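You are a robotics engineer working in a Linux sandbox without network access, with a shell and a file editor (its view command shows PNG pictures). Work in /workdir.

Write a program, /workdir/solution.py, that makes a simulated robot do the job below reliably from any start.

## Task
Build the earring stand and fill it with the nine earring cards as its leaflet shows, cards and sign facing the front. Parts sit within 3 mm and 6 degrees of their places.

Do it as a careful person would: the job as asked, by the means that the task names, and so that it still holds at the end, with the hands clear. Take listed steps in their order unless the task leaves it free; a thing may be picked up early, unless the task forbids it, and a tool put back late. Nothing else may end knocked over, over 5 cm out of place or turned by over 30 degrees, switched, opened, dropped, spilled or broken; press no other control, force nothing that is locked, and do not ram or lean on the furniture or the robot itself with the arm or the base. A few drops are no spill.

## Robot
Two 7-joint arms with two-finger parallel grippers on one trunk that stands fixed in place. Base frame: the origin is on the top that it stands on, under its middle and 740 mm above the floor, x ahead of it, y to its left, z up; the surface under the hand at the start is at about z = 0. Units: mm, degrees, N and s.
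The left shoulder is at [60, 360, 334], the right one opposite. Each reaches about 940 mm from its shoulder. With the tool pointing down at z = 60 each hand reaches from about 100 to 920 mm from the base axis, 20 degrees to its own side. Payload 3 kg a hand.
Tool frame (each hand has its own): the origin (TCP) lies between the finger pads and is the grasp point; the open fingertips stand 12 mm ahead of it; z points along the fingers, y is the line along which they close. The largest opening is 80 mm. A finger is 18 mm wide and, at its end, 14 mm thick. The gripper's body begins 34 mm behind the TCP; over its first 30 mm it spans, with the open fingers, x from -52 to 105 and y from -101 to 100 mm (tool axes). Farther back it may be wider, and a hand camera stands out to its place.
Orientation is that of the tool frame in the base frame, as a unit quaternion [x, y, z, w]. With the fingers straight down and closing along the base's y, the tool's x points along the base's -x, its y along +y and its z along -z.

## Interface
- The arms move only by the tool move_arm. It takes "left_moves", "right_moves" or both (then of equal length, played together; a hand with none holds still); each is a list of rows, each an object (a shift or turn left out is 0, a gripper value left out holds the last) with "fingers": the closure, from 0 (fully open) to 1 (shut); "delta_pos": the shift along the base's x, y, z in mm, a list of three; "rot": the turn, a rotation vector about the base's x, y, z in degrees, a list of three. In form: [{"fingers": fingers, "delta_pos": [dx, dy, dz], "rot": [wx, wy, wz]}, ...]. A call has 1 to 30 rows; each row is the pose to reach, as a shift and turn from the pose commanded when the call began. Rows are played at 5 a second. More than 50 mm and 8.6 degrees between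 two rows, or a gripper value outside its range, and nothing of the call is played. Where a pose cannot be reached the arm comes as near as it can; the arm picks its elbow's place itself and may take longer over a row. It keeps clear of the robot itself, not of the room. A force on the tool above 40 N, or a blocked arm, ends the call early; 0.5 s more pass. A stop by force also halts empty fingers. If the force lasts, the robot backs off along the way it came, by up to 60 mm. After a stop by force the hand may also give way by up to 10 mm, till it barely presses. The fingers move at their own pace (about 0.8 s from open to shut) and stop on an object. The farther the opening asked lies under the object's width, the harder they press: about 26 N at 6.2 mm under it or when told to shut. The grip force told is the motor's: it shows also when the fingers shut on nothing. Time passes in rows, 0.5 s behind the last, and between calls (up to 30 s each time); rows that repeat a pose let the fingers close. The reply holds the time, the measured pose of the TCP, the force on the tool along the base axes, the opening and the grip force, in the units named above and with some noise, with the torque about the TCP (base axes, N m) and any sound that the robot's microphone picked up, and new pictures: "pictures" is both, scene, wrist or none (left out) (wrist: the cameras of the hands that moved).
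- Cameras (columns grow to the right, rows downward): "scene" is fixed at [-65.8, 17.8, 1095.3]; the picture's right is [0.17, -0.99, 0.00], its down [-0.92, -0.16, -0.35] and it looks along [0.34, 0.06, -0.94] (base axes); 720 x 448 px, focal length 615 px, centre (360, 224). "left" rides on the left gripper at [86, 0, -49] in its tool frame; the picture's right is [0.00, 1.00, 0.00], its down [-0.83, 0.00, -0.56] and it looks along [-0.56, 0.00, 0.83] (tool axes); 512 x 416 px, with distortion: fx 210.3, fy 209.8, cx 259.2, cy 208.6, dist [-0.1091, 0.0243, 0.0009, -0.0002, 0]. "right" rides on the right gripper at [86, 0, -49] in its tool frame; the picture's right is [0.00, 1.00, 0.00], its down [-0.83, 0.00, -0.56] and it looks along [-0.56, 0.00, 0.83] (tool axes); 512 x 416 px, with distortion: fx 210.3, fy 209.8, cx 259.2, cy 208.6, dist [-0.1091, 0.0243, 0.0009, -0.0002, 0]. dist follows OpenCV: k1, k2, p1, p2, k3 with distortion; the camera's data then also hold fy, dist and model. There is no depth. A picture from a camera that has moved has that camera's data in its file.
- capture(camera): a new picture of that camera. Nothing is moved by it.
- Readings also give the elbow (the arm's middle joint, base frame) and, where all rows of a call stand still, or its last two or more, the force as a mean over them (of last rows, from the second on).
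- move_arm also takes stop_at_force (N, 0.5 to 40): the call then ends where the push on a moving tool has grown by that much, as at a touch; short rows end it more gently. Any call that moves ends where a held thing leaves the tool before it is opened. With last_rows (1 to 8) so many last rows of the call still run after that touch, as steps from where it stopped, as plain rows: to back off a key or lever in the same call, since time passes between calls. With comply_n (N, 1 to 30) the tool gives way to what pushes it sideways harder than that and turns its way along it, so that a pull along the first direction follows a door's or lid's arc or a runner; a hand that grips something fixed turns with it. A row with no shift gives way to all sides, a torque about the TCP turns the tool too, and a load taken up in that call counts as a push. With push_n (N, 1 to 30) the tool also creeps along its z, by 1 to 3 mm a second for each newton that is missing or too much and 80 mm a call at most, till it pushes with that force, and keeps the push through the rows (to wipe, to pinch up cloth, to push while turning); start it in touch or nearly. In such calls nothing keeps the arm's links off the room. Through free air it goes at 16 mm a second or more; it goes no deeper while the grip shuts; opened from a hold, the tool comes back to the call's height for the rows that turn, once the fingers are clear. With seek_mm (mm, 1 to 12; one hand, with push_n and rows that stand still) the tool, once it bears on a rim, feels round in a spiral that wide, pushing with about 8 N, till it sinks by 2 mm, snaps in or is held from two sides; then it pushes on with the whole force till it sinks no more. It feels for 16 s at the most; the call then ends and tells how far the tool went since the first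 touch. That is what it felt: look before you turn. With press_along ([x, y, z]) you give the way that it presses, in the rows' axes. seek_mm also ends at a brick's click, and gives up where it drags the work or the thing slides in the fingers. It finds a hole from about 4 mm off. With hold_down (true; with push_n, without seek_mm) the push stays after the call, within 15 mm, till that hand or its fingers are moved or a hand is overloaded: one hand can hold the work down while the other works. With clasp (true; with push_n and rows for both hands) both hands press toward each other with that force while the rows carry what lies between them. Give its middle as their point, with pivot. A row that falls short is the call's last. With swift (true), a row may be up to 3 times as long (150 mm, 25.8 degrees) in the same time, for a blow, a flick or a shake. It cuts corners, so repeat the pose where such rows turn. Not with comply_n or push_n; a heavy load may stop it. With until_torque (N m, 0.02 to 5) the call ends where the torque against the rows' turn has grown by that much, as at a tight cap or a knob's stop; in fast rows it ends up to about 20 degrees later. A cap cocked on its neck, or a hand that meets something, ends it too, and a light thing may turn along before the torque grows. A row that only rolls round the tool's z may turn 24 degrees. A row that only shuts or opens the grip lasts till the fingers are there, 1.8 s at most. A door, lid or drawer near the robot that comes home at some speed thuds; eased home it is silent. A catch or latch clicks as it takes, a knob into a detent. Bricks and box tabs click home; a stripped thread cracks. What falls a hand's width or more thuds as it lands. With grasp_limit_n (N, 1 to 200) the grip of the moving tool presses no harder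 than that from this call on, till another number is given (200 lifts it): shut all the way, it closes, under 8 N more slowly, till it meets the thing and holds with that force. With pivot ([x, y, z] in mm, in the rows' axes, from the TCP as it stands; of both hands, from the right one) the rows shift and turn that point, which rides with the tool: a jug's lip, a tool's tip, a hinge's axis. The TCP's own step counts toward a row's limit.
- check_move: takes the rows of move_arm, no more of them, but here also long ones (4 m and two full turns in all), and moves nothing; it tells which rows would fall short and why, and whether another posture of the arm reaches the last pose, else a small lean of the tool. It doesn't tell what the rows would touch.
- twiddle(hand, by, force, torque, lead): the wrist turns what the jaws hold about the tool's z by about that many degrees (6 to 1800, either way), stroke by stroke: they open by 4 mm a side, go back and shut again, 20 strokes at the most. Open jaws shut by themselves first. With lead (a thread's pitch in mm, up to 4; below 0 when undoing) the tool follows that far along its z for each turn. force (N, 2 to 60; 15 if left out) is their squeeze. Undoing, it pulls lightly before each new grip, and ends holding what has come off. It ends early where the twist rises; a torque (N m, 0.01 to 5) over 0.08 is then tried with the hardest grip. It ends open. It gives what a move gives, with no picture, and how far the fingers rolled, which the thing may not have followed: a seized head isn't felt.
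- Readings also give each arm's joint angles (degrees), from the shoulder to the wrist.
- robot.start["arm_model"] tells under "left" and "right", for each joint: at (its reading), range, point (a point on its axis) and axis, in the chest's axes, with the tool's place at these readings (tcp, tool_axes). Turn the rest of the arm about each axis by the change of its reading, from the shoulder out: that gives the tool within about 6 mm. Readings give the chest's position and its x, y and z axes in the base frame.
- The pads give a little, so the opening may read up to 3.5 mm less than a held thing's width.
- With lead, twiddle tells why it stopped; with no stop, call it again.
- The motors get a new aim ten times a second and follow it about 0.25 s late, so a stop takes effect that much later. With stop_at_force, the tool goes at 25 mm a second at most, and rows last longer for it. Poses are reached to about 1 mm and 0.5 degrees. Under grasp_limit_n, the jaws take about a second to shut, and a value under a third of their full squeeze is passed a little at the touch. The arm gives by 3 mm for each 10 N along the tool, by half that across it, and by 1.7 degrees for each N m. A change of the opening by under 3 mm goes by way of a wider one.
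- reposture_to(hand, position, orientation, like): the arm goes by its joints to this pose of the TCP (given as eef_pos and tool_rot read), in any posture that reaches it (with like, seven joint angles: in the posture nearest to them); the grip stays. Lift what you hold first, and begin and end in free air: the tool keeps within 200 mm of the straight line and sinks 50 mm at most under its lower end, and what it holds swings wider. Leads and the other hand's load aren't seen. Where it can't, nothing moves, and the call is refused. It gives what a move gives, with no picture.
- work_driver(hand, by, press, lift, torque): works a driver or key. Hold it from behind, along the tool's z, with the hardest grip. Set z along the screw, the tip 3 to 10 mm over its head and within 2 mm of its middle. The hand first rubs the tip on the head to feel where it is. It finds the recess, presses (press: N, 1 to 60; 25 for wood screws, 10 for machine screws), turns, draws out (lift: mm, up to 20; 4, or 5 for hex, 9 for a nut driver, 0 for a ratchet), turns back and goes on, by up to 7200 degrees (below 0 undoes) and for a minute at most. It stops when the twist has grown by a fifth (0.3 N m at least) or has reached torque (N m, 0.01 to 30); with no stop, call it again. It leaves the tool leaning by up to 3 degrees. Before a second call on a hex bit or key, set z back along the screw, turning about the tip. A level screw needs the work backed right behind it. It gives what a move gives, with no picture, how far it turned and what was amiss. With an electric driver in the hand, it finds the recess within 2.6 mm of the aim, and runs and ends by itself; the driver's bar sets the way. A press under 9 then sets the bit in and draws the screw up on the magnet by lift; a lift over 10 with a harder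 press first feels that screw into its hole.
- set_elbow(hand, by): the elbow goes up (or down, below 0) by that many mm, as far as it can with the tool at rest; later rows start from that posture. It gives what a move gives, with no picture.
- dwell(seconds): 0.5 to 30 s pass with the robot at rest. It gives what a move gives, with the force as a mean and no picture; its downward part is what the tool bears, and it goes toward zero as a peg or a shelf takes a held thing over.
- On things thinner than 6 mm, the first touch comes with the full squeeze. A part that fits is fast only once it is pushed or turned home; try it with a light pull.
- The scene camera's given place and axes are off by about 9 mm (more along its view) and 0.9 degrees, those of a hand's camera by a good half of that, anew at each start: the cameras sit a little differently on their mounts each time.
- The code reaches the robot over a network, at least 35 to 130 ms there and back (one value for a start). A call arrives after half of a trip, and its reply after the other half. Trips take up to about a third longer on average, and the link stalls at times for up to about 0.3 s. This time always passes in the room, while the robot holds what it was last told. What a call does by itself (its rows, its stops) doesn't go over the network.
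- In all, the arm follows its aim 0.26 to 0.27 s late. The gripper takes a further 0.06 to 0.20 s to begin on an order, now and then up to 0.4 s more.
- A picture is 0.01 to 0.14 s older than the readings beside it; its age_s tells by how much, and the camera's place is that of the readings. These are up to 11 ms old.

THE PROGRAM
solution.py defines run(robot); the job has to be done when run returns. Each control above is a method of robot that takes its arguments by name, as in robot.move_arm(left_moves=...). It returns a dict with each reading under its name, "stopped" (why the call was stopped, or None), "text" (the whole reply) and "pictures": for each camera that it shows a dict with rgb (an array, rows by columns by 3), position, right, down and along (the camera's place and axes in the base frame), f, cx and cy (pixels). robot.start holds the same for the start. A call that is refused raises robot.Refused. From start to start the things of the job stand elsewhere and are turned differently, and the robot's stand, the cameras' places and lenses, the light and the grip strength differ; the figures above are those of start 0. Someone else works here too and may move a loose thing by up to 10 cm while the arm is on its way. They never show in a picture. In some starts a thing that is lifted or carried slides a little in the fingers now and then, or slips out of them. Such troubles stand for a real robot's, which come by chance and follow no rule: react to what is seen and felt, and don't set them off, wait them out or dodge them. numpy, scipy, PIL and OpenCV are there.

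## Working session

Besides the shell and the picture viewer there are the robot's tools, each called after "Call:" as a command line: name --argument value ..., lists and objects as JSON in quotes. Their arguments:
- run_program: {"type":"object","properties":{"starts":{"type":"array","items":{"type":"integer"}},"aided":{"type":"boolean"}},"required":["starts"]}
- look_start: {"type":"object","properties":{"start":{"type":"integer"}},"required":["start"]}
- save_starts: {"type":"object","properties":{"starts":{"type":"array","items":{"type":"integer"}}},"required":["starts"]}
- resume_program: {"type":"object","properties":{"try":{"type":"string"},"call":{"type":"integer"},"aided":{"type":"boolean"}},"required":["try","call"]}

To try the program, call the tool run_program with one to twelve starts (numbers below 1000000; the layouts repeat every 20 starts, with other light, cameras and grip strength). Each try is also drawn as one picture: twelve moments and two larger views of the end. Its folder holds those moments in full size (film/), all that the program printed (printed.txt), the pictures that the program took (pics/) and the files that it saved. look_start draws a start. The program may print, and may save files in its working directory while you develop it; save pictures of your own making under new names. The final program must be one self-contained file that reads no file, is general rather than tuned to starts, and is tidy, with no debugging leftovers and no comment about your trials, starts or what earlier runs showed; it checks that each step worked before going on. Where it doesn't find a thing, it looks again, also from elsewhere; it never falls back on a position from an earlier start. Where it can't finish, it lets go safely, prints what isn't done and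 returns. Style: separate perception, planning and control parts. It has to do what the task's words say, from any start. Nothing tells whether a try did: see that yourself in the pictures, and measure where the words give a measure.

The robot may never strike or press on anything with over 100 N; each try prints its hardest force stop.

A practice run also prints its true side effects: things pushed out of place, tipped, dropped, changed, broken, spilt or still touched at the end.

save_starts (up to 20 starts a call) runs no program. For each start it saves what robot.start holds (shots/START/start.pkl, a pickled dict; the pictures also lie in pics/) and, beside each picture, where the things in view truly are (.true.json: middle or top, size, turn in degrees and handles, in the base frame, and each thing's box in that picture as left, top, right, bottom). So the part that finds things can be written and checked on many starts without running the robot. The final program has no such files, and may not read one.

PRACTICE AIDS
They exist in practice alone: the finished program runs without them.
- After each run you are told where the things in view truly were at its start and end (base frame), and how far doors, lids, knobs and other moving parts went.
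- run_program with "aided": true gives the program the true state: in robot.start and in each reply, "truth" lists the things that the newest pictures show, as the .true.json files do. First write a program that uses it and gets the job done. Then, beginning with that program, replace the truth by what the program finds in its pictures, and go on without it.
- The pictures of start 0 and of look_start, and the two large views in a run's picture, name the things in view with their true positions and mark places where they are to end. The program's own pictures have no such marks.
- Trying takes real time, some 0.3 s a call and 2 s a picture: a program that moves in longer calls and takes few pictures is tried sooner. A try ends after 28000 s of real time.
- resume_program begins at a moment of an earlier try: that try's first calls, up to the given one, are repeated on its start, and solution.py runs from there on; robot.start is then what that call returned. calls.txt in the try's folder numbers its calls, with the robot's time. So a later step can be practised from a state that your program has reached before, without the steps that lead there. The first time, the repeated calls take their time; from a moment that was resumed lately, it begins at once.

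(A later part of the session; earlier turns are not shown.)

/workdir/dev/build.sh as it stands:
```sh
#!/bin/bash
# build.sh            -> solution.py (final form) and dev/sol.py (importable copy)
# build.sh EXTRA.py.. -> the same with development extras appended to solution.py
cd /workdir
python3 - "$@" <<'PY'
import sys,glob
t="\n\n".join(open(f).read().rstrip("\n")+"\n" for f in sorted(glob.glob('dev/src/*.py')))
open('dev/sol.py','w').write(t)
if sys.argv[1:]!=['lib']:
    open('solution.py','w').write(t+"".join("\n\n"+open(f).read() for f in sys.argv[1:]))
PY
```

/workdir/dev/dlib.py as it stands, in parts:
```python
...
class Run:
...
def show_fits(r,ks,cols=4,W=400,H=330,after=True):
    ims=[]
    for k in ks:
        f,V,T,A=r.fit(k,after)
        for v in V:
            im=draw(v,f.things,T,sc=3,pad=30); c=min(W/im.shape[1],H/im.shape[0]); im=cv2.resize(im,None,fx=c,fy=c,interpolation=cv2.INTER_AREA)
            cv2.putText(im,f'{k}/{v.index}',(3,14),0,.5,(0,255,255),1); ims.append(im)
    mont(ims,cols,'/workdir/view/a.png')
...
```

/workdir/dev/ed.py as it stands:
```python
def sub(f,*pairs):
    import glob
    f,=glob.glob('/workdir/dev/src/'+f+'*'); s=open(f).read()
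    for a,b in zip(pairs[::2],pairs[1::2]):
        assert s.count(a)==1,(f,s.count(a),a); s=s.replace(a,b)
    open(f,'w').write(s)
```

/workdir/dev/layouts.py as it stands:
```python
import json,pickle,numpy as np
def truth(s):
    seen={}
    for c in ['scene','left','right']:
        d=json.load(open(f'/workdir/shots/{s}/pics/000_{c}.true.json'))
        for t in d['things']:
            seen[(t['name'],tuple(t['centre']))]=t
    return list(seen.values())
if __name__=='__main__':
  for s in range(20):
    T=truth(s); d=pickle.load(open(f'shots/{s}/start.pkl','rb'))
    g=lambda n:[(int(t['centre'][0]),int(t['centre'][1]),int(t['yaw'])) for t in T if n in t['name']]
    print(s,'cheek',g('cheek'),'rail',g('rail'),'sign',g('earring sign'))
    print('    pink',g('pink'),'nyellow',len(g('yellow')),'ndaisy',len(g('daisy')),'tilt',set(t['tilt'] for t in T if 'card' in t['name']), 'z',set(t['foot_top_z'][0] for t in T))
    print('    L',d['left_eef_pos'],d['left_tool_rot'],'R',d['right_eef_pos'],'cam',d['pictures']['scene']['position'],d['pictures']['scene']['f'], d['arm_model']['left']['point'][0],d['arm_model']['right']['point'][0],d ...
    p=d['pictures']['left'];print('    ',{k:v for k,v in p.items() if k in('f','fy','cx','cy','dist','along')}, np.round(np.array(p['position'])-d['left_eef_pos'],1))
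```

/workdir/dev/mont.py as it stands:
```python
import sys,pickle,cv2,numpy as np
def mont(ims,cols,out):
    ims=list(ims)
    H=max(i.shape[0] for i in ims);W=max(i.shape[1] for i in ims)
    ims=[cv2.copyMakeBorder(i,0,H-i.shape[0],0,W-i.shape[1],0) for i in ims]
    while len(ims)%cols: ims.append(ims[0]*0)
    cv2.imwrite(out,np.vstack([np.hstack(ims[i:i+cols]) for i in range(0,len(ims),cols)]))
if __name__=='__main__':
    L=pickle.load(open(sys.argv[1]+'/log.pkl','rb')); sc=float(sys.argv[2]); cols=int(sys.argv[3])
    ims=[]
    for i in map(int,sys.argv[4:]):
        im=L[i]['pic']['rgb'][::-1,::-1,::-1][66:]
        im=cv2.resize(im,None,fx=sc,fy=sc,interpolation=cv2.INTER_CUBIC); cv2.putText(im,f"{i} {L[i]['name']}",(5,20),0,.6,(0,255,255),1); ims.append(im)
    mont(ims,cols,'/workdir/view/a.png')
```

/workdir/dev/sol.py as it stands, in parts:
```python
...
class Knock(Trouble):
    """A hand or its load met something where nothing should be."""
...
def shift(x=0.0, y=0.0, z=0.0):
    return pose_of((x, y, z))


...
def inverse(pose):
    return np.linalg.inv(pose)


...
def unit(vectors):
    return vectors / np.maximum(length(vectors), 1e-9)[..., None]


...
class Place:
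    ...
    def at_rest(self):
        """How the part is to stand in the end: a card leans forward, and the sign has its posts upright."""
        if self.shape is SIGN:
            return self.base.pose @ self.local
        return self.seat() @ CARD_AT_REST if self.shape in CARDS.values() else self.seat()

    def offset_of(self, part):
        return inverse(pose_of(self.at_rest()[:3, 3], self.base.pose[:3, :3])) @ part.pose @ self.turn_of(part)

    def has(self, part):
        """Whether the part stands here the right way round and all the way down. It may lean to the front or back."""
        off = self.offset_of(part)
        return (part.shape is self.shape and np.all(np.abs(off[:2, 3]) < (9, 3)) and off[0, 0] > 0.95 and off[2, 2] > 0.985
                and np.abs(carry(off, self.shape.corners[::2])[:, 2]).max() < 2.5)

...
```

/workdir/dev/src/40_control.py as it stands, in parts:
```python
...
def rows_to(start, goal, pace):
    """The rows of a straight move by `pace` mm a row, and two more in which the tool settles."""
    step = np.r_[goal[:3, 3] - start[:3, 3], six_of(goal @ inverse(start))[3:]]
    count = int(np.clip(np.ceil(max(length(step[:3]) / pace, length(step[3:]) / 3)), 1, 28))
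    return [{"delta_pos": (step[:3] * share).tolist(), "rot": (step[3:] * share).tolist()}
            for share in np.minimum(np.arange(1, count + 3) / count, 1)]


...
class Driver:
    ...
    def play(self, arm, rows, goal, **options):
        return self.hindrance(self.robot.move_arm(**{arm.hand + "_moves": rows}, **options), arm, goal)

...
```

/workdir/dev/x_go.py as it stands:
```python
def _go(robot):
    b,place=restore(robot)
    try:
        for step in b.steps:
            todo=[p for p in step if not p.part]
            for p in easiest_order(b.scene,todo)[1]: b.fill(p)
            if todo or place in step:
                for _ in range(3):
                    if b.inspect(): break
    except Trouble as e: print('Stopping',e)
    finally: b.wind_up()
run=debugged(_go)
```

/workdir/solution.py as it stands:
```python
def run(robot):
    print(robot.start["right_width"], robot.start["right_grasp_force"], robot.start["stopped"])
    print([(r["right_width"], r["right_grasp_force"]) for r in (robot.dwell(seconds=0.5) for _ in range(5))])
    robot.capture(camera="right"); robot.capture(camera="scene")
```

```bash
cd /workdir; dev/py - <<'E'
from ed import sub
sub('33','''        off = self.offset_of(part)
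        return self.has(part) and abs(off[0, 3]) < 2.4 and off[0, 2] < 0.05''','''        off = inverse(self.at_rest()) @ part.pose
        return self.has(part) and abs(off[0, 3]) < 2.4 and off[0, 2] < 0.06''')
E
awk '/snap 44/{f=1} f' runs/042_start99/dbg.txt | grep -E "drag|glide|wiped|TROUBLE|found" | cut -c1-150; dev/py - <<'E'
from dlib import *
r=Run('42_99'); show_fits(r,[len(r.d['fits'])-1],cols=4)
E
```

```text
NOTE drag hoop card [440. 28. 17.] left [0. -0.5 -0.87] by [-18. 68.] cost 1.5 call 673 t 1059 snap 44
 glide 680 l TOUCH togo [-0.44 -4.49 -8.82] off [0.44 -0.46 0.26] [-0. 0. -0.] F [0.0, -0.2, 0.0] w 0.0
 wiped to [433.5 107.2 17.4] F [0.09 0.24 3.54]
NOTE found hoop card [453.4 27.3 14.6] x [0.33 0.39 0.86] z [0.76 -0.64 -0. ] call 721 t 1151 snap 46
NOTE drag hoop card [453. 27. 15.] right [0. -0.5 -0.87] by [-35. 61.] cost 1.8 call 721 t 1151 snap 47
 glide 724 r TOUCH togo [-0.05 -6.19 -11.42] off [0.05 -0.3 0.17] [0. 0. 0.] F [-1.0, -1.0, 1.8] w 0.1
 wiped to [428.9 98.6 17.3] F [2.21 -3.44 4.25]
NOTE found hoop card [453.7 29.8 14.8] x [0.33 0.39 0.86] z [-0.76 0.65 0.01] call 761 t 1227 snap 49
NOTE drag hoop card [454. 30. 15.] left [0. -0.5 -0.87] by [-35. 61.] cost 2.5 call 761 t 1227 snap 50
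 glide 770 l TOUCH togo [-0.37 -6.64 -10.42] off [0.37 0.47 -0.27] [0. 0. 0.] F [0.8, 0.4, 0.3] w 0.1
 wiped to [428.8 101.8 17.4] F [1.76 -2.3 3.22]
NOTE found hoop card [454.2 29.3 14.7] x [0.33 0.4 0.86] z [-0.77 0.64 0. ] call 816 t 1327 snap 52
NOTE drag hoop card [454. 29. 15.] right [0. -0.5 -0.87] by [-35. 61.] cost 1.8 call 816 t 1327 snap 53
 glide 819 r TOUCH togo [0.05 -6.46 -10.99] off [-0.05 0.09 -0.05] [0. 0. 0.] F [0.5, -0.1, 0.4] w 0.0
 wiped to [428.1 101.3 17.3] F [1.57 -1.13 2.44]
NOTE found hoop card [454.1 29.3 14.3] x [0.32 0.4 0.86] z [0.77 -0.63 0. ] call 858 t 1404 snap 55
TROUBLE in fill the middle card on the middle rail could not be set in snap 56
```

View /workdir/view/a.png

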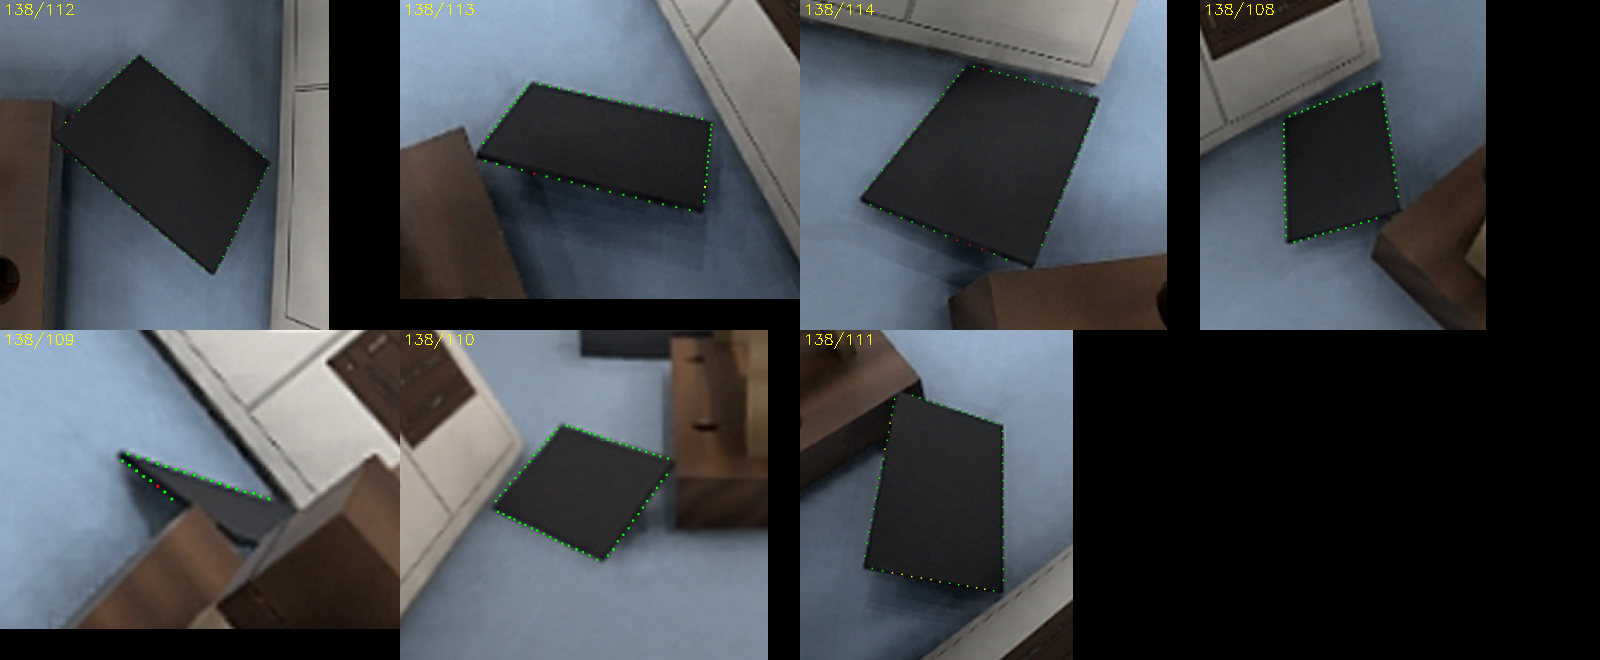

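```bash
cd /workdir; dev/py - <<'E'
from ed import sub
sub('40','''pressing down."""
        goal = shift(*slide) @ arm.aim
        self.play(arm, rows_to(arm.aim, goal, 4), goal, push_n=force, press_along=[0, 0, -1])
        arm.aim = arm.tool
''','''pressing down; slowly at first, so that it can follow a slope."""
        for stretch, pace in ((20 * unit(slide), 0.7), (slide - 20 * unit(slide), 3)):
            goal = shift(*stretch) @ arm.aim
            hindrance = self.play(arm, rows_to(arm.aim, goal, pace), goal, push_n=force, press_along=[0, 0, -1])
            arm.aim = arm.tool
            if hindrance:
                raise Knock(f"the {arm.hand} hand did not get through")
''')
E
dev/build.sh lib; dev/py dev/mkres.py 42_99:46; sed -e 's/for step in b.steps:/for step in [[place]]:/' dev/x_go.py > dev/x_go1.py; dev/build.sh dev/x_debug.py dev/x_job.py dev/x_res.py dev/x_go1.py
```

```text
(no output)
```

Call:
resume_program --try "042_start99" --call 721

```text
start 99: the program ran to its end; ended at 1417 s after 174 calls; force stops 0; side effects: none; picture: runs/044_start99/film.png
truly, at the start (base frame, mm): stepped cheek middle [365.0, -232.0, 66.0], turned -98.0 degrees; sign post middle [464.0, -246.0, 112.0], turned -98.0 degrees; stepped cheek middle [359.0, -275.0, 66.0], turned -98.0 degrees; sign post middle [458.0, -290.0, 112.0], turned -98.0 degrees; slotted rail middle [358.0, -348.0, 10.0], turned 5.0 degrees; slotted rail middle [192.0, -474.0, 10.0], turned -177.0 degrees; slotted rail middle [535.0, -400.0, 10.0], turned 1.0 degrees; earring sign middle [382.0, 246.0, 18.0], turned -96.0 degrees; pink drop earring card middle [182.0, 211.0, 38.0], turned -121.0 degrees; daisy earring card middle [212.0, 261.0, 38.0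], turned -121.0 degrees; pink drop earring card middle [221.0, 188.0, 38.0], turned -121.0 degrees; daisy earring card middle [251.0, 238.0, 38.0], turned -121.0 degrees; yellow hoop earring card middle [152.0, 160.0, 38.0], turned -121.0 degrees; daisy earring card middle [290.0, 215.0, 38.0], turned -121.0 degrees; yellow hoop earring card middle [190.0, 137.0, 38.0], turned -121.0 degrees; pink drop earring card middle [259.0, 164.0, 38.0], turned -121.0 degrees
truly, at the end (base frame, mm): stepped cheek middle [322.0, 27.0, 66.0], turned -90.0 degrees; sign post middle [464.0, -246.0, 112.0], turned -98.0 degrees; stepped cheek middle [322.0, -167.0, 66.0], turned -90.0 degrees; sign post middle [458.0, -290.0, 112.0], turned -98.0 degrees; slotted rail middle [369.0, -70.0, 123.0], turned -90.0 degrees; slotted rail middle [275.0, -69.0, 55.0], turned -90.0 degrees; slotted rail middle [322.0, -70.0, 89.0], turned -90.0 degrees; earring sign middle [382.0, 246.0, 18.0], turned -96.0 degrees; pink drop earring card middle [364.0, -70.0, 155.0], turned -90.0 degrees; daisy earring card middle [318.0, -11.0, 121.0], turned -90.0 degrees; pink drop earring card middle [220.0, 187.0, 38.0], turned -121.0 degrees; daisy earring card middle [318.0, -130.0, 121.0], turned -90.0 degrees; yellow hoop earring card middle [318.0, -70.0, 121.0], turned -90.0 degrees; daisy earring card middle [289.0, 215.0, 38.0], turned -121.0 degrees; yellow hoop earring card middle [364.0, -11.0, 155.0], turned -90.0 degrees; pink drop earring card middle [259.0, 164.0, 38.0], turned -121.0 degrees
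Not done: left card on the bottom rail, middle card on the bottom rail, right card on the bottom rail, left post, right post, sign
```

```bash
cd /workdir; grep -E "^==|NOTE|TROUBLE|FETCH|HANDOVER|DELIVER|STOP|TEXT|NOROUTE|wiped|grip" runs/044_start99/dbg.txt | cut -c1-150
```

```text
== middle card on the middle rail call 1 t 1152 snap 0
NOTE drag hoop card [453. 27. 15.] right [0. -0.5 -0.87] by [-35. 61.] cost 1.8 call 1 t 1152 snap 1
 wiped to [428.5 95.6 17.3] F [0.92 -3.18 3.82]
NOTE find_fallen hoop card [418.44 87.94 0.75] call 7 t 1186 snap 2
NOTE flipped hoop card [0, 1, 2, 3] [-1.85 -1.87 0. 0. ] open
NOTE found hoop card [423.4 138.7 4.8] x [-0. -0. 1.] z [-0.08 1. 0. ] call 38 t 1229 snap 3
NOTE not seated [103. 175.61 -83.22 -65.58 -71.62 -65.89]
 FETCH hoop card [426.16 105.85 4.78] right grasp [10. 0. 33.] [-1. 0. 0.] w50 r0 cost 2.8 [43. 42. 11. 109. -15. 30. -31.] call 38 t 1229 snap 4
 grip 48.8 F [-0.3, 0.9, 0.4] [0.02, -0.01, 0.01]
 HANDOVER from right grasp [0. 0. 67.] [0. 0. -1.] w1.5 r0 at [414.43 -16.11 225.16] cost 0.7 1.2 call 49 t 1249 snap 5
 grip 1.0 F [-0.5, 0.5, -0.1] [0.0, 0.01, 0.0]
NOTE examine left call 79 t 1290 snap 6
 DELIVER left 3 cost 0.8 [70. 7. -12. 134. 6. 41. -37.] call 105 t 1322 snap 7
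== inspect call 147 t 1378 snap 8
```

```bash
cd /workdir; dev/build.sh dev/x_debug.py dev/x_job.py; cp -r dev/src dev/src_045
```

```text
(no output)
```

Call:
run_program --starts '[100,101,102,103,104,105,106,107,115,117,119,112]'

```text
start 100: the program ran to its end; ended at 1958 s after 1190 calls; force stops 0; side effects: none; picture: runs/045_start100/film.png
truly, at the start (base frame, mm): stepped cheek middle [282.0, -97.0, 66.0], turned -85.0 degrees; sign post middle [381.0, -88.0, 112.0], turned -85.0 degrees; stepped cheek middle [285.0, -141.0, 66.0], turned -85.0 degrees; sign post middle [385.0, -132.0, 112.0], turned -85.0 degrees; slotted rail middle [346.0, -209.0, 10.0], turned -1.0 degrees; slotted rail middle [391.0, -254.0, 10.0], turned 2.0 degrees; slotted rail middle [287.0, -339.0, 10.0], turned 11.0 degrees; earring sign middle [428.0, 361.0, 18.0], turned -107.0 degrees; pink drop earring card middle [235.0, 308.0, 38.0], turned -87.0 degrees; daisy earring card middle [231.0, 367.0, 38.0], turned -87.0 degrees; pink drop earring card middle [280.0, 311.0, 38.0], turned -87.0 degrees; daisy earring card middle [276.0, 370.0, 38.0], turned -87.0 degrees; yellow hoop earring card middle [238.0, 249.0, 38.0], turned -87.0 degrees; daisy earring card middle [321.0, 372.0, 38.0], turned -87.0 degrees; yellow hoop earring card middle [283.0, 252.0, 38.0], turned -87.0 degrees; pink drop earring card middle [324.0, 313.0, 38.0], turned -87.0 degrees
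truly, at the end (base frame, mm): stepped cheek middle [322.0, -17.0, 66.0], turned -90.0 degrees; sign post middle [400.0, 20.0, 112.0], turned -158.0 degrees; stepped cheek middle [322.0, 177.0, 66.0], turned -90.0 degrees; sign post middle [400.0, 140.0, 112.0], turned -60.0 degrees; slotted rail middle [369.0, 81.0, 123.0], turned 90.0 degrees; slotted rail middle [322.0, 80.0, 89.0], turned 90.0 degrees; slotted rail middle [274.0, 80.0, 55.0], turned -90.0 degrees; earring sign middle [401.0, 80.0, 216.0], turned -90.0 degrees; pink drop earring card middle [364.0, 81.0, 155.0], turned -90.0 degrees; daisy earring card middle [317.0, 139.0, 121.0], turned -90.0 degrees; pink drop earring card middle [270.0, 21.0, 87.0], turned -90.0 degrees; daisy earring card middle [317.0, 21.0, 121.0], turned -90.0 degrees; yellow hoop earring card middle [364.0, 140.0, 155.0], turned -90.0 degrees; daisy earring card middle [270.0, 80.0, 87.0], turned -90.0 degrees; yellow hoop earring card middle [364.0, 22.0, 155.0], turned -90.0 degrees; pink drop earring card middle [270.0, 139.0, 87.0], turned -90.0 degrees
middle rail: the rail slipped out of the fingers
right post: the right post does not go in
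The stand is built and filled.

start 101: the program ran to its end; ended at 1444 s after 914 calls; force stops 0; side effects: none; picture: runs/045_start101/film.png
truly, at the start (base frame, mm): stepped cheek middle [324.0, -238.0, 66.0], turned -100.0 degrees; sign post middle [422.0, -255.0, 112.0], turned -100.0 degrees; stepped cheek middle [316.0, -281.0, 66.0], turned -100.0 degrees; sign post middle [415.0, -298.0, 112.0], turned -100.0 degrees; slotted rail middle [381.0, -353.0, 10.0], turned 2.0 degrees; slotted rail middle [375.0, -408.0, 10.0], turned -9.0 degrees; slotted rail middle [319.0, -500.0, 10.0], turned -6.0 degrees; earring sign middle [420.0, 164.0, 18.0], turned 113.0 degrees; pink drop earring card middle [220.0, 181.0, 38.0], turned -92.0 degrees; daisy earring card middle [222.0, 240.0, 38.0], turned -92.0 degrees; pink drop earring card middle [265.0, 179.0, 38.0], turned -92.0 degrees; daisy earring card middle [267.0, 238.0, 38.0], turned -92.0 degrees; yellow hoop earring card middle [218.0, 122.0, 38.0], turned -92.0 degrees; daisy earring card middle [312.0, 237.0, 38.0], turned -92.0 degrees; yellow hoop earring card middle [263.0, 121.0, 38.0], turned -92.0 degrees; pink drop earring card middle [310.0, 178.0, 38.0], turned -92.0 degrees
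truly, at the end (base frame, mm): stepped cheek middle [322.0, -167.0, 66.0], turned -90.0 degrees; sign post middle [400.0, -10.0, 112.0], turned -90.0 degrees; stepped cheek middle [322.0, 27.0, 66.0], turned -90.0 degrees; sign post middle [400.0, -130.0, 112.0], turned -90.0 degrees; slotted rail middle [368.0, -70.0, 123.0], turned 90.0 degrees; slotted rail middle [274.0, -70.0, 55.0], turned 90.0 degrees; slotted rail middle [321.0, -70.0, 89.0], turned 90.0 degrees; earring sign middle [399.0, -70.0, 216.0], turned -90.0 degrees; pink drop earring card middle [270.0, -10.0, 87.0], turned -90.0 degrees; daisy earring card middle [317.0, -11.0, 121.0], turned -90.0 degrees; pink drop earring card middle [364.0, -70.0, 155.0], turned -90.0 degrees; daisy earring card middle [270.0, -69.0, 87.0], turned -90.0 degrees; yellow hoop earring card middle [317.0, -70.0, 121.0], turned -90.0 degrees; daisy earring card middle [317.0, -128.0, 121.0], turned -90.0 degrees; yellow hoop earring card middle [364.0, -128.0, 155.0], turned -90.0 degrees; pink drop earring card middle [270.0, -129.0, 87.0], turned -90.0 degrees
The stand is built and filled.

start 102: the program ran to its end; ended at 1583 s after 994 calls; force stops 0; side effects: none; picture: runs/045_start102/film.png
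truly, at the start (base frame, mm): stepped cheek middle [219.0, 250.0, 66.0], turned -86.0 degrees; sign post middle [319.0, 256.0, 112.0], turned -86.0 degrees; stepped cheek middle [222.0, 206.0, 66.0], turned -86.0 degrees; sign post middle [322.0, 212.0, 112.0], turned -86.0 degrees; slotted rail middle [370.0, 156.0, 10.0], turned 0.0 degrees; slotted rail middle [607.0, 181.0, 10.0], turned -20.0 degrees; slotted rail middle [317.0, 16.0, 10.0], turned -13.0 degrees; earring sign middle [381.0, 717.0, 18.0], turned -98.0 degrees; pink drop earring card middle [179.0, 690.0, 38.0], turned -76.0 degrees; daisy earring card middle [165.0, 747.0, 38.0], turned -76.0 degrees; pink drop earring card middle [223.0, 701.0, 38.0], turned -76.0 degrees; daisy earring card middle [209.0, 758.0, 38.0], turned -76.0 degrees; yellow hoop earring card middle [194.0, 633.0, 38.0], turned -76.0 degrees; daisy earring card middle [253.0, 769.0, 38.0], turned -76.0 degrees; yellow hoop earring card middle [237.0, 643.0, 38.0], turned -76.0 degrees; pink drop earring card middle [267.0, 711.0, 38.0], turned -76.0 degrees
truly, at the end (base frame, mm): stepped cheek middle [321.0, 333.0, 66.0], turned -90.0 degrees; sign post middle [318.0, 256.0, 112.0], turned -86.0 degrees; stepped cheek middle [321.0, 527.0, 66.0], turned -90.0 degrees; sign post middle [321.0, 212.0, 112.0], turned -86.0 degrees; slotted rail middle [368.0, 430.0, 123.0], turned -90.0 degrees; slotted rail middle [322.0, 430.0, 89.0], turned 90.0 degrees; slotted rail middle [274.0, 430.0, 55.0], turned -90.0 degrees; earring sign middle [381.0, 717.0, 18.0], turned -98.0 degrees; pink drop earring card middle [276.0, 370.0, 87.0], turned -90.0 degrees; daisy earring card middle [317.0, 488.0, 121.0], turned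 -90.0 degrees; pink drop earring card middle [270.0, 488.0, 87.0], turned -90.0 degrees; daisy earring card middle [209.0, 758.0, 38.0], turned -76.0 degrees; yellow hoop earring card middle [317.0, 429.0, 121.0], turned -90.0 degrees; daisy earring card middle [323.0, 371.0, 121.0], turned -90.0 degrees; yellow hoop earring card middle [364.0, 372.0, 155.0], turned -90.0 degrees; pink drop earring card middle [363.0, 429.0, 155.0], turned -90.0 degrees
Stopping: the middle card on the bottom rail could not be set in
Not done: middle card on the bottom rail, left post, right post, sign

start 103: the program ran to its end; ended at 1499 s after 950 calls; force stops 0; side effects: none; picture: runs/045_start103/film.png
truly, at the start (base frame, mm): stepped cheek middle [325.0, -94.0, 66.0], turned -86.0 degrees; sign post middle [425.0, -88.0, 112.0], turned -86.0 degrees; stepped cheek middle [328.0, -138.0, 66.0], turned -86.0 degrees; sign post middle [428.0, -132.0, 112.0], turned -86.0 degrees; slotted rail middle [242.0, -202.0, 10.0], turned 4.0 degrees; slotted rail middle [316.0, -250.0, 10.0], turned 0.0 degrees; slotted rail middle [312.0, -334.0, 10.0], turned -17.0 degrees; earring sign middle [448.0, 297.0, 18.0], turned -102.0 degrees; pink drop earring card middle [251.0, 337.0, 38.0], turned -102.0 degrees; daisy earring card middle [263.0, 394.0, 38.0], turned -102.0 degrees; pink drop earring card middle [295.0, 328.0, 38.0], turned -102.0 degrees; daisy earring card middle [307.0, 385.0, 38.0], turned -102.0 degrees; yellow hoop earring card middle [239.0, 279.0, 38.0], turned -102.0 degrees; daisy earring card middle [351.0, 376.0, 38.0], turned -102.0 degrees; yellow hoop earring card middle [283.0, 270.0, 38.0], turned -102.0 degrees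; pink drop earring card middle [339.0, 319.0, 38.0], turned -102.0 degrees
truly, at the end (base frame, mm): stepped cheek middle [322.0, 177.0, 66.0], turned -90.0 degrees; sign post middle [400.0, 140.0, 112.0], turned -60.0 degrees; stepped cheek middle [322.0, -17.0, 66.0], turned -90.0 degrees; sign post middle [400.0, 20.0, 112.0], turned -60.0 degrees; slotted rail middle [368.0, 80.0, 123.0], turned 90.0 degrees; slotted rail middle [274.0, 80.0, 55.0], turned 90.0 degrees; slotted rail middle [321.0, 80.0, 89.0], turned 90.0 degrees; earring sign middle [401.0, 80.0, 216.0], turned -90.0 degrees; pink drop earring card middle [270.0, 139.0, 87.0], turned -90.0 degrees; daisy earring card middle [317.0, 139.0, 121.0], turned -90.0 degrees; pink drop earring card middle [364.0, 80.0, 155.0], turned -90.0 degrees; daisy earring card middle [317.0, 22.0, 121.0], turned -90.0 degrees; yellow hoop earring card middle [364.0, 139.0, 155.0], turned -90.0 degrees; daisy earring card middle [270.0, 80.0, 87.0], turned -90.0 degrees; yellow hoop earring card middle [364.0, 21.0, 155.0], turned -90.0 degrees; pink drop earring card middle [270.0, 22.0, 87.0], turned -90.0 degrees
middle rail: the fingers met something over the rail
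The stand is built and filled.

start 104: the program ran to its end; ended at 1602 s after 993 calls; force stops 0; side effects: none; picture: runs/045_start104/film.png
truly, at the start (base frame, mm): stepped cheek middle [361.0, -244.0, 66.0], turned -96.0 degrees; sign post middle [460.0, -254.0, 112.0], turned -96.0 degrees; stepped cheek middle [356.0, -288.0, 66.0], turned -96.0 degrees; sign post middle [456.0, -298.0, 112.0], turned -96.0 degrees; slotted rail middle [363.0, -353.0, 10.0], turned 4.0 degrees; slotted rail middle [355.0, -396.0, 10.0], turned 0.0 degrees; slotted rail middle [269.0, -477.0, 10.0], turned 9.0 degrees; earring sign middle [418.0, 157.0, 18.0], turned -83.0 degrees; pink drop earring card middle [181.0, 209.0, 38.0], turned -113.0 degrees; daisy earring card middle [204.0, 264.0, 38.0], turned -113.0 degrees; pink drop earring card middle [222.0, 192.0, 38.0], turned -113.0 degrees; daisy earring card middle [245.0, 246.0, 38.0], turned -113.0 degrees; yellow hoop earring card middle [158.0, 155.0, 38.0], turned -113.0 degrees; daisy earring card middle [287.0, 228.0, 38.0], turned -113.0 degrees; yellow hoop earring card middle [199.0, 138.0, 38.0], turned -113.0 degrees; pink drop earring card middle [264.0, 174.0, 38.0], turned -113.0 degrees
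truly, at the end (base frame, mm): stepped cheek middle [322.0, -167.0, 66.0], turned -90.0 degrees; sign post middle [400.0, -10.0, 112.0], turned -120.0 degrees; stepped cheek middle [322.0, 27.0, 66.0], turned -90.0 degrees; sign post middle [400.0, -130.0, 112.0], turned -90.0 degrees; slotted rail middle [275.0, -69.0, 55.0], turned 90.0 degrees; slotted rail middle [322.0, -70.0, 89.0], turned 90.0 degrees; slotted rail middle [369.0, -70.0, 123.0], turned 90.0 degrees; earring sign middle [400.0, -70.0, 216.0], turned -90.0 degrees; pink drop earring card middle [364.0, -70.0, 155.0], turned -90.0 degrees; daisy earring card middle [317.0, -11.0, 121.0], turned -90.0 degrees; pink drop earring card middle [270.0, -10.0, 87.0], turned -90.0 degrees; daisy earring card middle [318.0, -129.0, 121.0], turned -90.0 degrees; yellow hoop earring card middle [364.0, -11.0, 155.0], turned -90.0 degrees; daisy earring card middle [270.0, -69.0, 87.0], turned -90.0 degrees; yellow hoop earring card middle [317.0, -70.0, 121.0], turned -90.0 degrees; pink drop earring card middle [270.0, -128.0, 87.0], turned -90.0 degrees
The stand is built and filled.

start 105: the program ran to its end; ended at 1818 s after 1153 calls; force stops 0; side effects: none; picture: runs/045_start105/film.png
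truly, at the start (base frame, mm): stepped cheek middle [322.0, -245.0, 66.0], turned -92.0 degrees; sign post middle [422.0, -247.0, 112.0], turned -92.0 degrees; stepped cheek middle [321.0, -289.0, 66.0], turned -92.0 degrees; sign post middle [421.0, -291.0, 112.0], turned -92.0 degrees; slotted rail middle [382.0, -356.0, 10.0], turned -2.0 degrees; slotted rail middle [351.0, -403.0, 10.0], turned 1.0 degrees; slotted rail middle [393.0, -481.0, 10.0], turned 17.0 degrees; earring sign middle [407.0, 199.0, 18.0], turned -103.0 degrees; pink drop earring card middle [192.0, 205.0, 38.0], turned -87.0 degrees; daisy earring card middle [190.0, 264.0, 38.0], turned -87.0 degrees; pink drop earring card middle [237.0, 207.0, 38.0], turned -87.0 degrees; daisy earring card middle [235.0, 266.0, 38.0], turned -87.0 degrees; yellow hoop earring card middle [195.0, 146.0, 38.0], turned -87.0 degrees; daisy earring card middle [280.0, 268.0, 38.0], turned -87.0 degrees; yellow hoop earring card middle [240.0, 148.0, 38.0], turned -87.0 degrees; pink drop earring card middle [282.0, 209.0, 38.0], turned -87.0 degrees
truly, at the end (base frame, mm): stepped cheek middle [322.0, -167.0, 66.0], turned -90.0 degrees; sign post middle [400.0, -10.0, 112.0], turned -90.0 degrees; stepped cheek middle [322.0, 27.0, 66.0], turned -90.0 degrees; sign post middle [400.0, -130.0, 112.0], turned -90.0 degrees; slotted rail middle [368.0, -70.0, 123.0], turned 90.0 degrees; slotted rail middle [321.0, -70.0, 89.0], turned 90.0 degrees; slotted rail middle [274.0, -70.0, 55.0], turned 90.0 degrees; earring sign middle [400.0, -70.0, 216.0], turned -90.0 degrees; pink drop earring card middle [364.0, -70.0, 155.0], turned -90.0 degrees; daisy earring card middle [317.0, -129.0, 121.0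], turned -90.0 degrees; pink drop earring card middle [270.0, -11.0, 87.0], turned -90.0 degrees; daisy earring card middle [317.0, -10.0, 121.0], turned -90.0 degrees; yellow hoop earring card middle [317.0, -69.0, 121.0], turned -90.0 degrees; daisy earring card middle [270.0, -70.0, 87.0], turned -90.0 degrees; yellow hoop earring card middle [364.0, -129.0, 155.0], turned -90.0 degrees; pink drop earring card middle [270.0, -129.0, 87.0], turned -90.0 degrees
sign: the sign slipped out of the fingers
The stand is built and filled.

start 106: the program ran to its end; ended at 1480 s after 906 calls; force stops 0; side effects: none; picture: runs/045_start106/film.png
truly, at the start (base frame, mm): stepped cheek middle [299.0, -186.0, 66.0], turned -59.0 degrees; sign post middle [385.0, -135.0, 112.0], turned -59.0 degrees; stepped cheek middle [322.0, -224.0, 66.0], turned -59.0 degrees; sign post middle [407.0, -173.0, 112.0], turned -59.0 degrees; slotted rail middle [338.0, -410.0, 10.0], turned 179.0 degrees; slotted rail middle [494.0, -202.0, 10.0], turned 103.0 degrees; slotted rail middle [267.0, -341.0, 10.0], turned -9.0 degrees; earring sign middle [456.0, 217.0, 18.0], turned -91.0 degrees; pink drop earring card middle [298.0, 301.0, 38.0], turned -86.0 degrees; daisy earring card middle [294.0, 360.0, 38.0], turned -86.0 degrees; pink drop earring card middle [343.0, 304.0, 38.0], turned -86.0 degrees; daisy earring card middle [339.0, 363.0, 38.0], turned -86.0 degrees; yellow hoop earring card middle [302.0, 242.0, 38.0], turned -86.0 degrees; daisy earring card middle [384.0, 366.0, 38.0], turned -86.0 degrees; yellow hoop earring card middle [347.0, 245.0, 38.0], turned -86.0 degrees; pink drop earring card middle [388.0, 307.0, 38.0],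 turned -86.0 degrees
truly, at the end (base frame, mm): stepped cheek middle [322.0, -67.0, 66.0], turned -90.0 degrees; sign post middle [400.0, -30.0, 112.0], turned -60.0 degrees; stepped cheek middle [322.0, 127.0, 66.0], turned -90.0 degrees; sign post middle [400.0, 90.0, 112.0], turned -60.0 degrees; slotted rail middle [368.0, 30.0, 123.0], turned -90.0 degrees; slotted rail middle [321.0, 30.0, 89.0], turned 90.0 degrees; slotted rail middle [275.0, 30.0, 55.0], turned 90.0 degrees; earring sign middle [400.0, 30.0, 216.0], turned -90.0 degrees; pink drop earring card middle [270.0, 89.0, 87.0], turned -90.0 degrees; daisy earring card middle [317.0, -29.0, 121.0], turned -90.0 degrees; pink drop earring card middle [270.0, -30.0, 87.0], turned -90.0 degrees; daisy earring card middle [317.0, 88.0, 121.0], turned -90.0 degrees; yellow hoop earring card middle [364.0, 89.0, 155.0], turned -90.0 degrees; daisy earring card middle [270.0, 30.0, 87.0], turned -90.0 degrees; yellow hoop earring card middle [317.0, 30.0, 121.0], turned -90.0 degrees; pink drop earring card middle [364.0, 30.0, 155.0], turned -90.0 degrees
The stand is built and filled.

start 107: the program ran to its end; ended at 1403 s after 849 calls; force stops 0; side effects: none; picture: runs/045_start107/film.png
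truly, at the start (base frame, mm): stepped cheek middle [366.0, -134.0, 66.0], turned -88.0 degrees; sign post middle [466.0, -131.0, 112.0], turned -88.0 degrees; stepped cheek middle [368.0, -178.0, 66.0], turned -88.0 degrees; sign post middle [468.0, -175.0, 112.0], turned -88.0 degrees; slotted rail middle [359.0, -248.0, 10.0], turned 3.0 degrees; slotted rail middle [411.0, -308.0, 10.0], turned -170.0 degrees; slotted rail middle [309.0, -391.0, 10.0], turned -169.0 degrees; earring sign middle [460.0, 275.0, 18.0], turned -90.0 degrees; pink drop earring card middle [301.0, 330.0, 38.0], turned -104.0 degrees; daisy earring card middle [315.0, 388.0, 38.0], turned -104.0 degrees; pink drop earring card middle [344.0, 319.0, 38.0], turned -104.0 degrees; daisy earring card middle [359.0, 377.0, 38.0], turned -104.0 degrees; yellow hoop earring card middle [286.0, 273.0, 38.0], turned -104.0 degrees; daisy earring card middle [402.0, 366.0, 38.0], turned -104.0 degrees; yellow hoop earring card middle [330.0, 262.0, 38.0], turned -104.0 degrees; pink drop earring card middle [388.0, 308.0, 38.0], turned -104.0 degrees
truly, at the end (base frame, mm): stepped cheek middle [322.0, 127.0, 66.0], turned -90.0 degrees; sign post middle [400.0, 90.0, 112.0], turned -90.0 degrees; stepped cheek middle [322.0, -67.0, 66.0], turned -90.0 degrees; sign post middle [400.0, -30.0, 112.0], turned -90.0 degrees; slotted rail middle [322.0, 30.0, 89.0], turned 90.0 degrees; slotted rail middle [275.0, 30.0, 55.0], turned -90.0 degrees; slotted rail middle [369.0, 30.0, 123.0], turned -90.0 degrees; earring sign middle [401.0, 30.0, 216.0], turned -90.0 degrees; pink drop earring card middle [270.0, -28.0, 87.0], turned -90.0 degrees; daisy earring card middle [270.0, 31.0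, 87.0], turned -90.0 degrees; pink drop earring card middle [270.0, 90.0, 87.0], turned -90.0 degrees; daisy earring card middle [317.0, -29.0, 121.0], turned -90.0 degrees; yellow hoop earring card middle [364.0, -28.0, 155.0], turned -90.0 degrees; daisy earring card middle [317.0, 88.0, 121.0], turned -90.0 degrees; yellow hoop earring card middle [364.0, 90.0, 155.0], turned -90.0 degrees; pink drop earring card middle [364.0, 31.0, 155.0], turned -90.0 degrees
The stand is built and filled.

start 115: the program ran to its end; ended at 1771 s after 1081 calls; force stops 0; side effects: none; picture: runs/045_start115/film.png
truly, at the start (base frame, mm): stepped cheek middle [212.0, 137.0, 66.0], turned -102.0 degrees; sign post middle [310.0, 116.0, 112.0], turned -102.0 degrees; stepped cheek middle [203.0, 94.0, 66.0], turned -102.0 degrees; sign post middle [301.0, 73.0, 112.0], turned -102.0 degrees; slotted rail middle [351.0, 8.0, 10.0], turned 2.0 degrees; slotted rail middle [546.0, 127.0, 10.0], turned 101.0 degrees; slotted rail middle [384.0, -98.0, 10.0], turned 172.0 degrees; earring sign middle [424.0, 542.0, 18.0], turned 59.0 degrees; pink drop earring card middle [227.0, 599.0, 38.0], turned -82.0 degrees; daisy earring card middle [219.0, 657.0, 38.0], turned -82.0 degrees; pink drop earring card middle [272.0, 605.0, 38.0], turned -82.0 degrees; daisy earring card middle [263.0, 663.0, 38.0], turned -82.0 degrees; yellow hoop earring card middle [236.0, 540.0, 38.0], turned -82.0 degrees; daisy earring card middle [308.0, 670.0, 38.0], turned -82.0 degrees; yellow hoop earring card middle [280.0, 547.0, 38.0], turned -82.0 degrees; pink drop earring card middle [316.0, 612.0, 38.0], turned -82.0 degrees
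truly, at the end (base frame, mm): stepped cheek middle [322.0, 233.0, 66.0], turned -90.0 degrees; sign post middle [400.0, 270.0, 112.0], turned -60.0 degrees; stepped cheek middle [321.0, 427.0, 66.0], turned -90.0 degrees; sign post middle [400.0, 390.0, 112.0], turned -60.0 degrees; slotted rail middle [368.0, 330.0, 123.0], turned -90.0 degrees; slotted rail middle [321.0, 330.0, 89.0], turned -90.0 degrees; slotted rail middle [274.0, 330.0, 55.0], turned -90.0 degrees; earring sign middle [399.0, 330.0, 216.0], turned -90.0 degrees; pink drop earring card middle [270.0, 390.0, 87.0], turned -90.0 degrees; daisy earring card middle [317.0, 388.0, 121.0], turned -90.0 degrees; pink drop earring card middle [270.0, 272.0, 87.0], turned -90.0 degrees; daisy earring card middle [270.0, 331.0, 87.0], turned -90.0 degrees; yellow hoop earring card middle [317.0, 330.0, 121.0], turned -90.0 degrees; daisy earring card middle [317.0, 271.0, 121.0], turned -90.0 degrees; yellow hoop earring card middle [363.0, 389.0, 155.0], turned -90.0 degrees; pink drop earring card middle [364.0, 329.0, 155.0], turned -90.0 degrees
The stand is built and filled.

start 117: the program ran to its end; ended at 1460 s after 876 calls; force stops 0; side effects: none; picture: runs/045_start117/film.png
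truly, at the start (base frame, mm): stepped cheek middle [348.0, -144.0, 66.0], turned -79.0 degrees; sign post middle [446.0, -124.0, 112.0], turned -79.0 degrees; stepped cheek middle [357.0, -187.0, 66.0], turned -79.0 degrees; sign post middle [455.0, -167.0, 112.0], turned -79.0 degrees; slotted rail middle [355.0, -247.0, 10.0], turned 0.0 degrees; slotted rail middle [355.0, -296.0, 10.0], turned 0.0 degrees; slotted rail middle [359.0, -385.0, 10.0], turned -163.0 degrees; earring sign middle [441.0, 305.0, 18.0], turned -90.0 degrees; pink drop earring card middle [237.0, 328.0, 38.0], turned -112.0 degrees; daisy earring card middle [259.0, 383.0, 38.0], turned -112.0 degrees; pink drop earring card middle [279.0, 311.0, 38.0], turned -112.0 degrees; daisy earring card middle [301.0, 366.0, 38.0], turned -112.0 degrees; yellow hoop earring card middle [215.0, 273.0, 38.0], turned -112.0 degrees; daisy earring card middle [343.0, 349.0, 38.0], turned -112.0 degrees; yellow hoop earring card middle [257.0, 256.0, 38.0], turned -112.0 degrees; pink drop earring card middle [321.0, 294.0, 38.0], turned -112.0 degrees
truly, at the end (base frame, mm): stepped cheek middle [322.0, -67.0, 66.0], turned -90.0 degrees; sign post middle [400.0, -30.0, 112.0], turned -90.0 degrees; stepped cheek middle [322.0, 127.0, 66.0], turned -90.0 degrees; sign post middle [400.0, 90.0, 112.0], turned -60.0 degrees; slotted rail middle [322.0, 30.0, 89.0], turned 90.0 degrees; slotted rail middle [274.0, 30.0, 55.0], turned -90.0 degrees; slotted rail middle [368.0, 30.0, 123.0], turned -90.0 degrees; earring sign middle [400.0, 30.0, 216.0], turned -90.0 degrees; pink drop earring card middle [270.0, 88.0, 87.0], turned -90.0 degrees; daisy earring card middle [317.0, 89.0, 121.0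], turned -90.0 degrees; pink drop earring card middle [364.0, 31.0, 155.0], turned -90.0 degrees; daisy earring card middle [317.0, -30.0, 121.0], turned -90.0 degrees; yellow hoop earring card middle [364.0, 90.0, 155.0], turned -90.0 degrees; daisy earring card middle [270.0, 30.0, 87.0], turned -90.0 degrees; yellow hoop earring card middle [364.0, -28.0, 155.0], turned -90.0 degrees; pink drop earring card middle [270.0, -29.0, 87.0], turned -90.0 degrees
The stand is built and filled.

start 119: the program ran to its end; ended at 1497 s after 944 calls; force stops 0; side effects: none; picture: runs/045_start119/film.png
truly, at the start (base frame, mm): stepped cheek middle [365.0, -232.0, 66.0], turned -98.0 degrees; sign post middle [464.0, -246.0, 112.0], turned -98.0 degrees; stepped cheek middle [359.0, -276.0, 66.0], turned -98.0 degrees; sign post middle [458.0, -290.0, 112.0], turned -98.0 degrees; slotted rail middle [358.0, -348.0, 10.0], turned 5.0 degrees; slotted rail middle [191.0, -474.0, 10.0], turned -177.0 degrees; slotted rail middle [535.0, -400.0, 10.0], turned 1.0 degrees; earring sign middle [382.0, 246.0, 18.0], turned -96.0 degrees; pink drop earring card middle [182.0, 211.0, 38.0], turned -121.0 degrees; daisy earring card middle [212.0, 261.0, 38.0], turned -121.0 degrees; pink drop earring card middle [221.0, 187.0, 38.0], turned -121.0 degrees; daisy earring card middle [251.0, 238.0, 38.0], turned -121.0 degrees; yellow hoop earring card middle [152.0, 160.0, 38.0], turned -121.0 degrees; daisy earring card middle [290.0, 215.0, 38.0], turned -121.0 degrees; yellow hoop earring card middle [190.0, 137.0, 38.0], turned -121.0 degrees; pink drop earring card middle [259.0, 164.0, 38.0], turned -121.0 degrees
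truly, at the end (base frame, mm): stepped cheek middle [322.0, 27.0, 66.0], turned -90.0 degrees; sign post middle [400.0, -130.0, 112.0], turned -90.0 degrees; stepped cheek middle [322.0, -167.0, 66.0], turned -90.0 degrees; sign post middle [400.0, -10.0, 112.0], turned -30.0 degrees; slotted rail middle [368.0, -70.0, 123.0], turned 90.0 degrees; slotted rail middle [274.0, -69.0, 55.0], turned -90.0 degrees; slotted rail middle [321.0, -70.0, 89.0], turned 90.0 degrees; earring sign middle [400.0, -70.0, 216.0], turned -90.0 degrees; pink drop earring card middle [364.0, -70.0, 155.0], turned -90.0 degrees; daisy earring card middle [317.0, -129.0, 121.0], turned -90.0 degrees; pink drop earring card middle [270.0, -128.0, 87.0], turned -90.0 degrees; daisy earring card middle [317.0, -11.0, 121.0], turned -90.0 degrees; yellow hoop earring card middle [364.0, -11.0, 155.0], turned -90.0 degrees; daisy earring card middle [270.0, -69.0, 87.0], turned -90.0 degrees; yellow hoop earring card middle [317.0, -70.0, 121.0], turned -90.0 degrees; pink drop earring card middle [270.0, -10.0, 87.0], turned -90.0 degrees
The stand is built and filled.

start 112: the program ran to its end; ended at 2192 s after 1385 calls; force stops 0; side effects: none; picture: runs/045_start112/film.png
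truly, at the start (base frame, mm): stepped cheek middle [218.0, 262.0, 66.0], turned -86.0 degrees; sign post middle [317.0, 268.0, 112.0], turned -86.0 degrees; stepped cheek middle [220.0, 218.0, 66.0], turned -86.0 degrees; sign post middle [320.0, 224.0, 112.0], turned -86.0 degrees; slotted rail middle [349.0, 148.0, 10.0], turned -9.0 degrees; slotted rail middle [304.0, -17.0, 10.0], turned -3.0 degrees; slotted rail middle [309.0, 68.0, 10.0], turned 7.0 degrees; earring sign middle [463.0, 634.0, 18.0], turned -92.0 degrees; pink drop earring card middle [205.0, 677.0, 38.0], turned -91.0 degrees; daisy earring card middle [206.0, 736.0, 38.0], turned -91.0 degrees; pink drop earring card middle [250.0, 677.0, 38.0], turned -91.0 degrees; daisy earring card middle [251.0, 736.0, 38.0], turned -91.0 degrees; yellow hoop earring card middle [205.0, 618.0, 38.0], turned -91.0 degrees; daisy earring card middle [296.0, 735.0, 38.0], turned -91.0 degrees; yellow hoop earring card middle [250.0, 618.0, 38.0], turned -91.0 degrees; pink drop earring card middle [295.0, 676.0, 38.0], turned -91.0 degrees
truly, at the end (base frame, mm): stepped cheek middle [321.0, 333.0, 66.0], turned -90.0 degrees; sign post middle [400.0, 490.0, 112.0], turned -59.0 degrees; stepped cheek middle [321.0, 527.0, 66.0], turned -90.0 degrees; sign post middle [400.0, 370.0, 112.0], turned -61.0 degrees; slotted rail middle [274.0, 430.0, 55.0], turned -90.0 degrees; slotted rail middle [368.0, 430.0, 123.0], turned 90.0 degrees; slotted rail middle [321.0, 430.0, 89.0], turned -90.0 degrees; earring sign middle [400.0, 430.0, 216.0], turned -90.0 degrees; pink drop earring card middle [269.0, 488.0, 87.0], turned -90.0 degrees; daisy earring card middle [316.0, 489.0, 121.0], turned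 -90.0 degrees; pink drop earring card middle [270.0, 370.0, 87.0], turned -90.0 degrees; daisy earring card middle [317.0, 372.0, 121.0], turned -90.0 degrees; yellow hoop earring card middle [363.0, 372.0, 155.0], turned -90.0 degrees; daisy earring card middle [270.0, 430.0, 87.0], turned -90.0 degrees; yellow hoop earring card middle [316.0, 431.0, 121.0], turned -90.0 degrees; pink drop earring card middle [363.0, 430.0, 155.0], turned -90.0 degrees
top rail: the rail slipped out of the fingers
middle card on the bottom rail: the daisy card slipped out of the fingers
The stand is built and filled.
```

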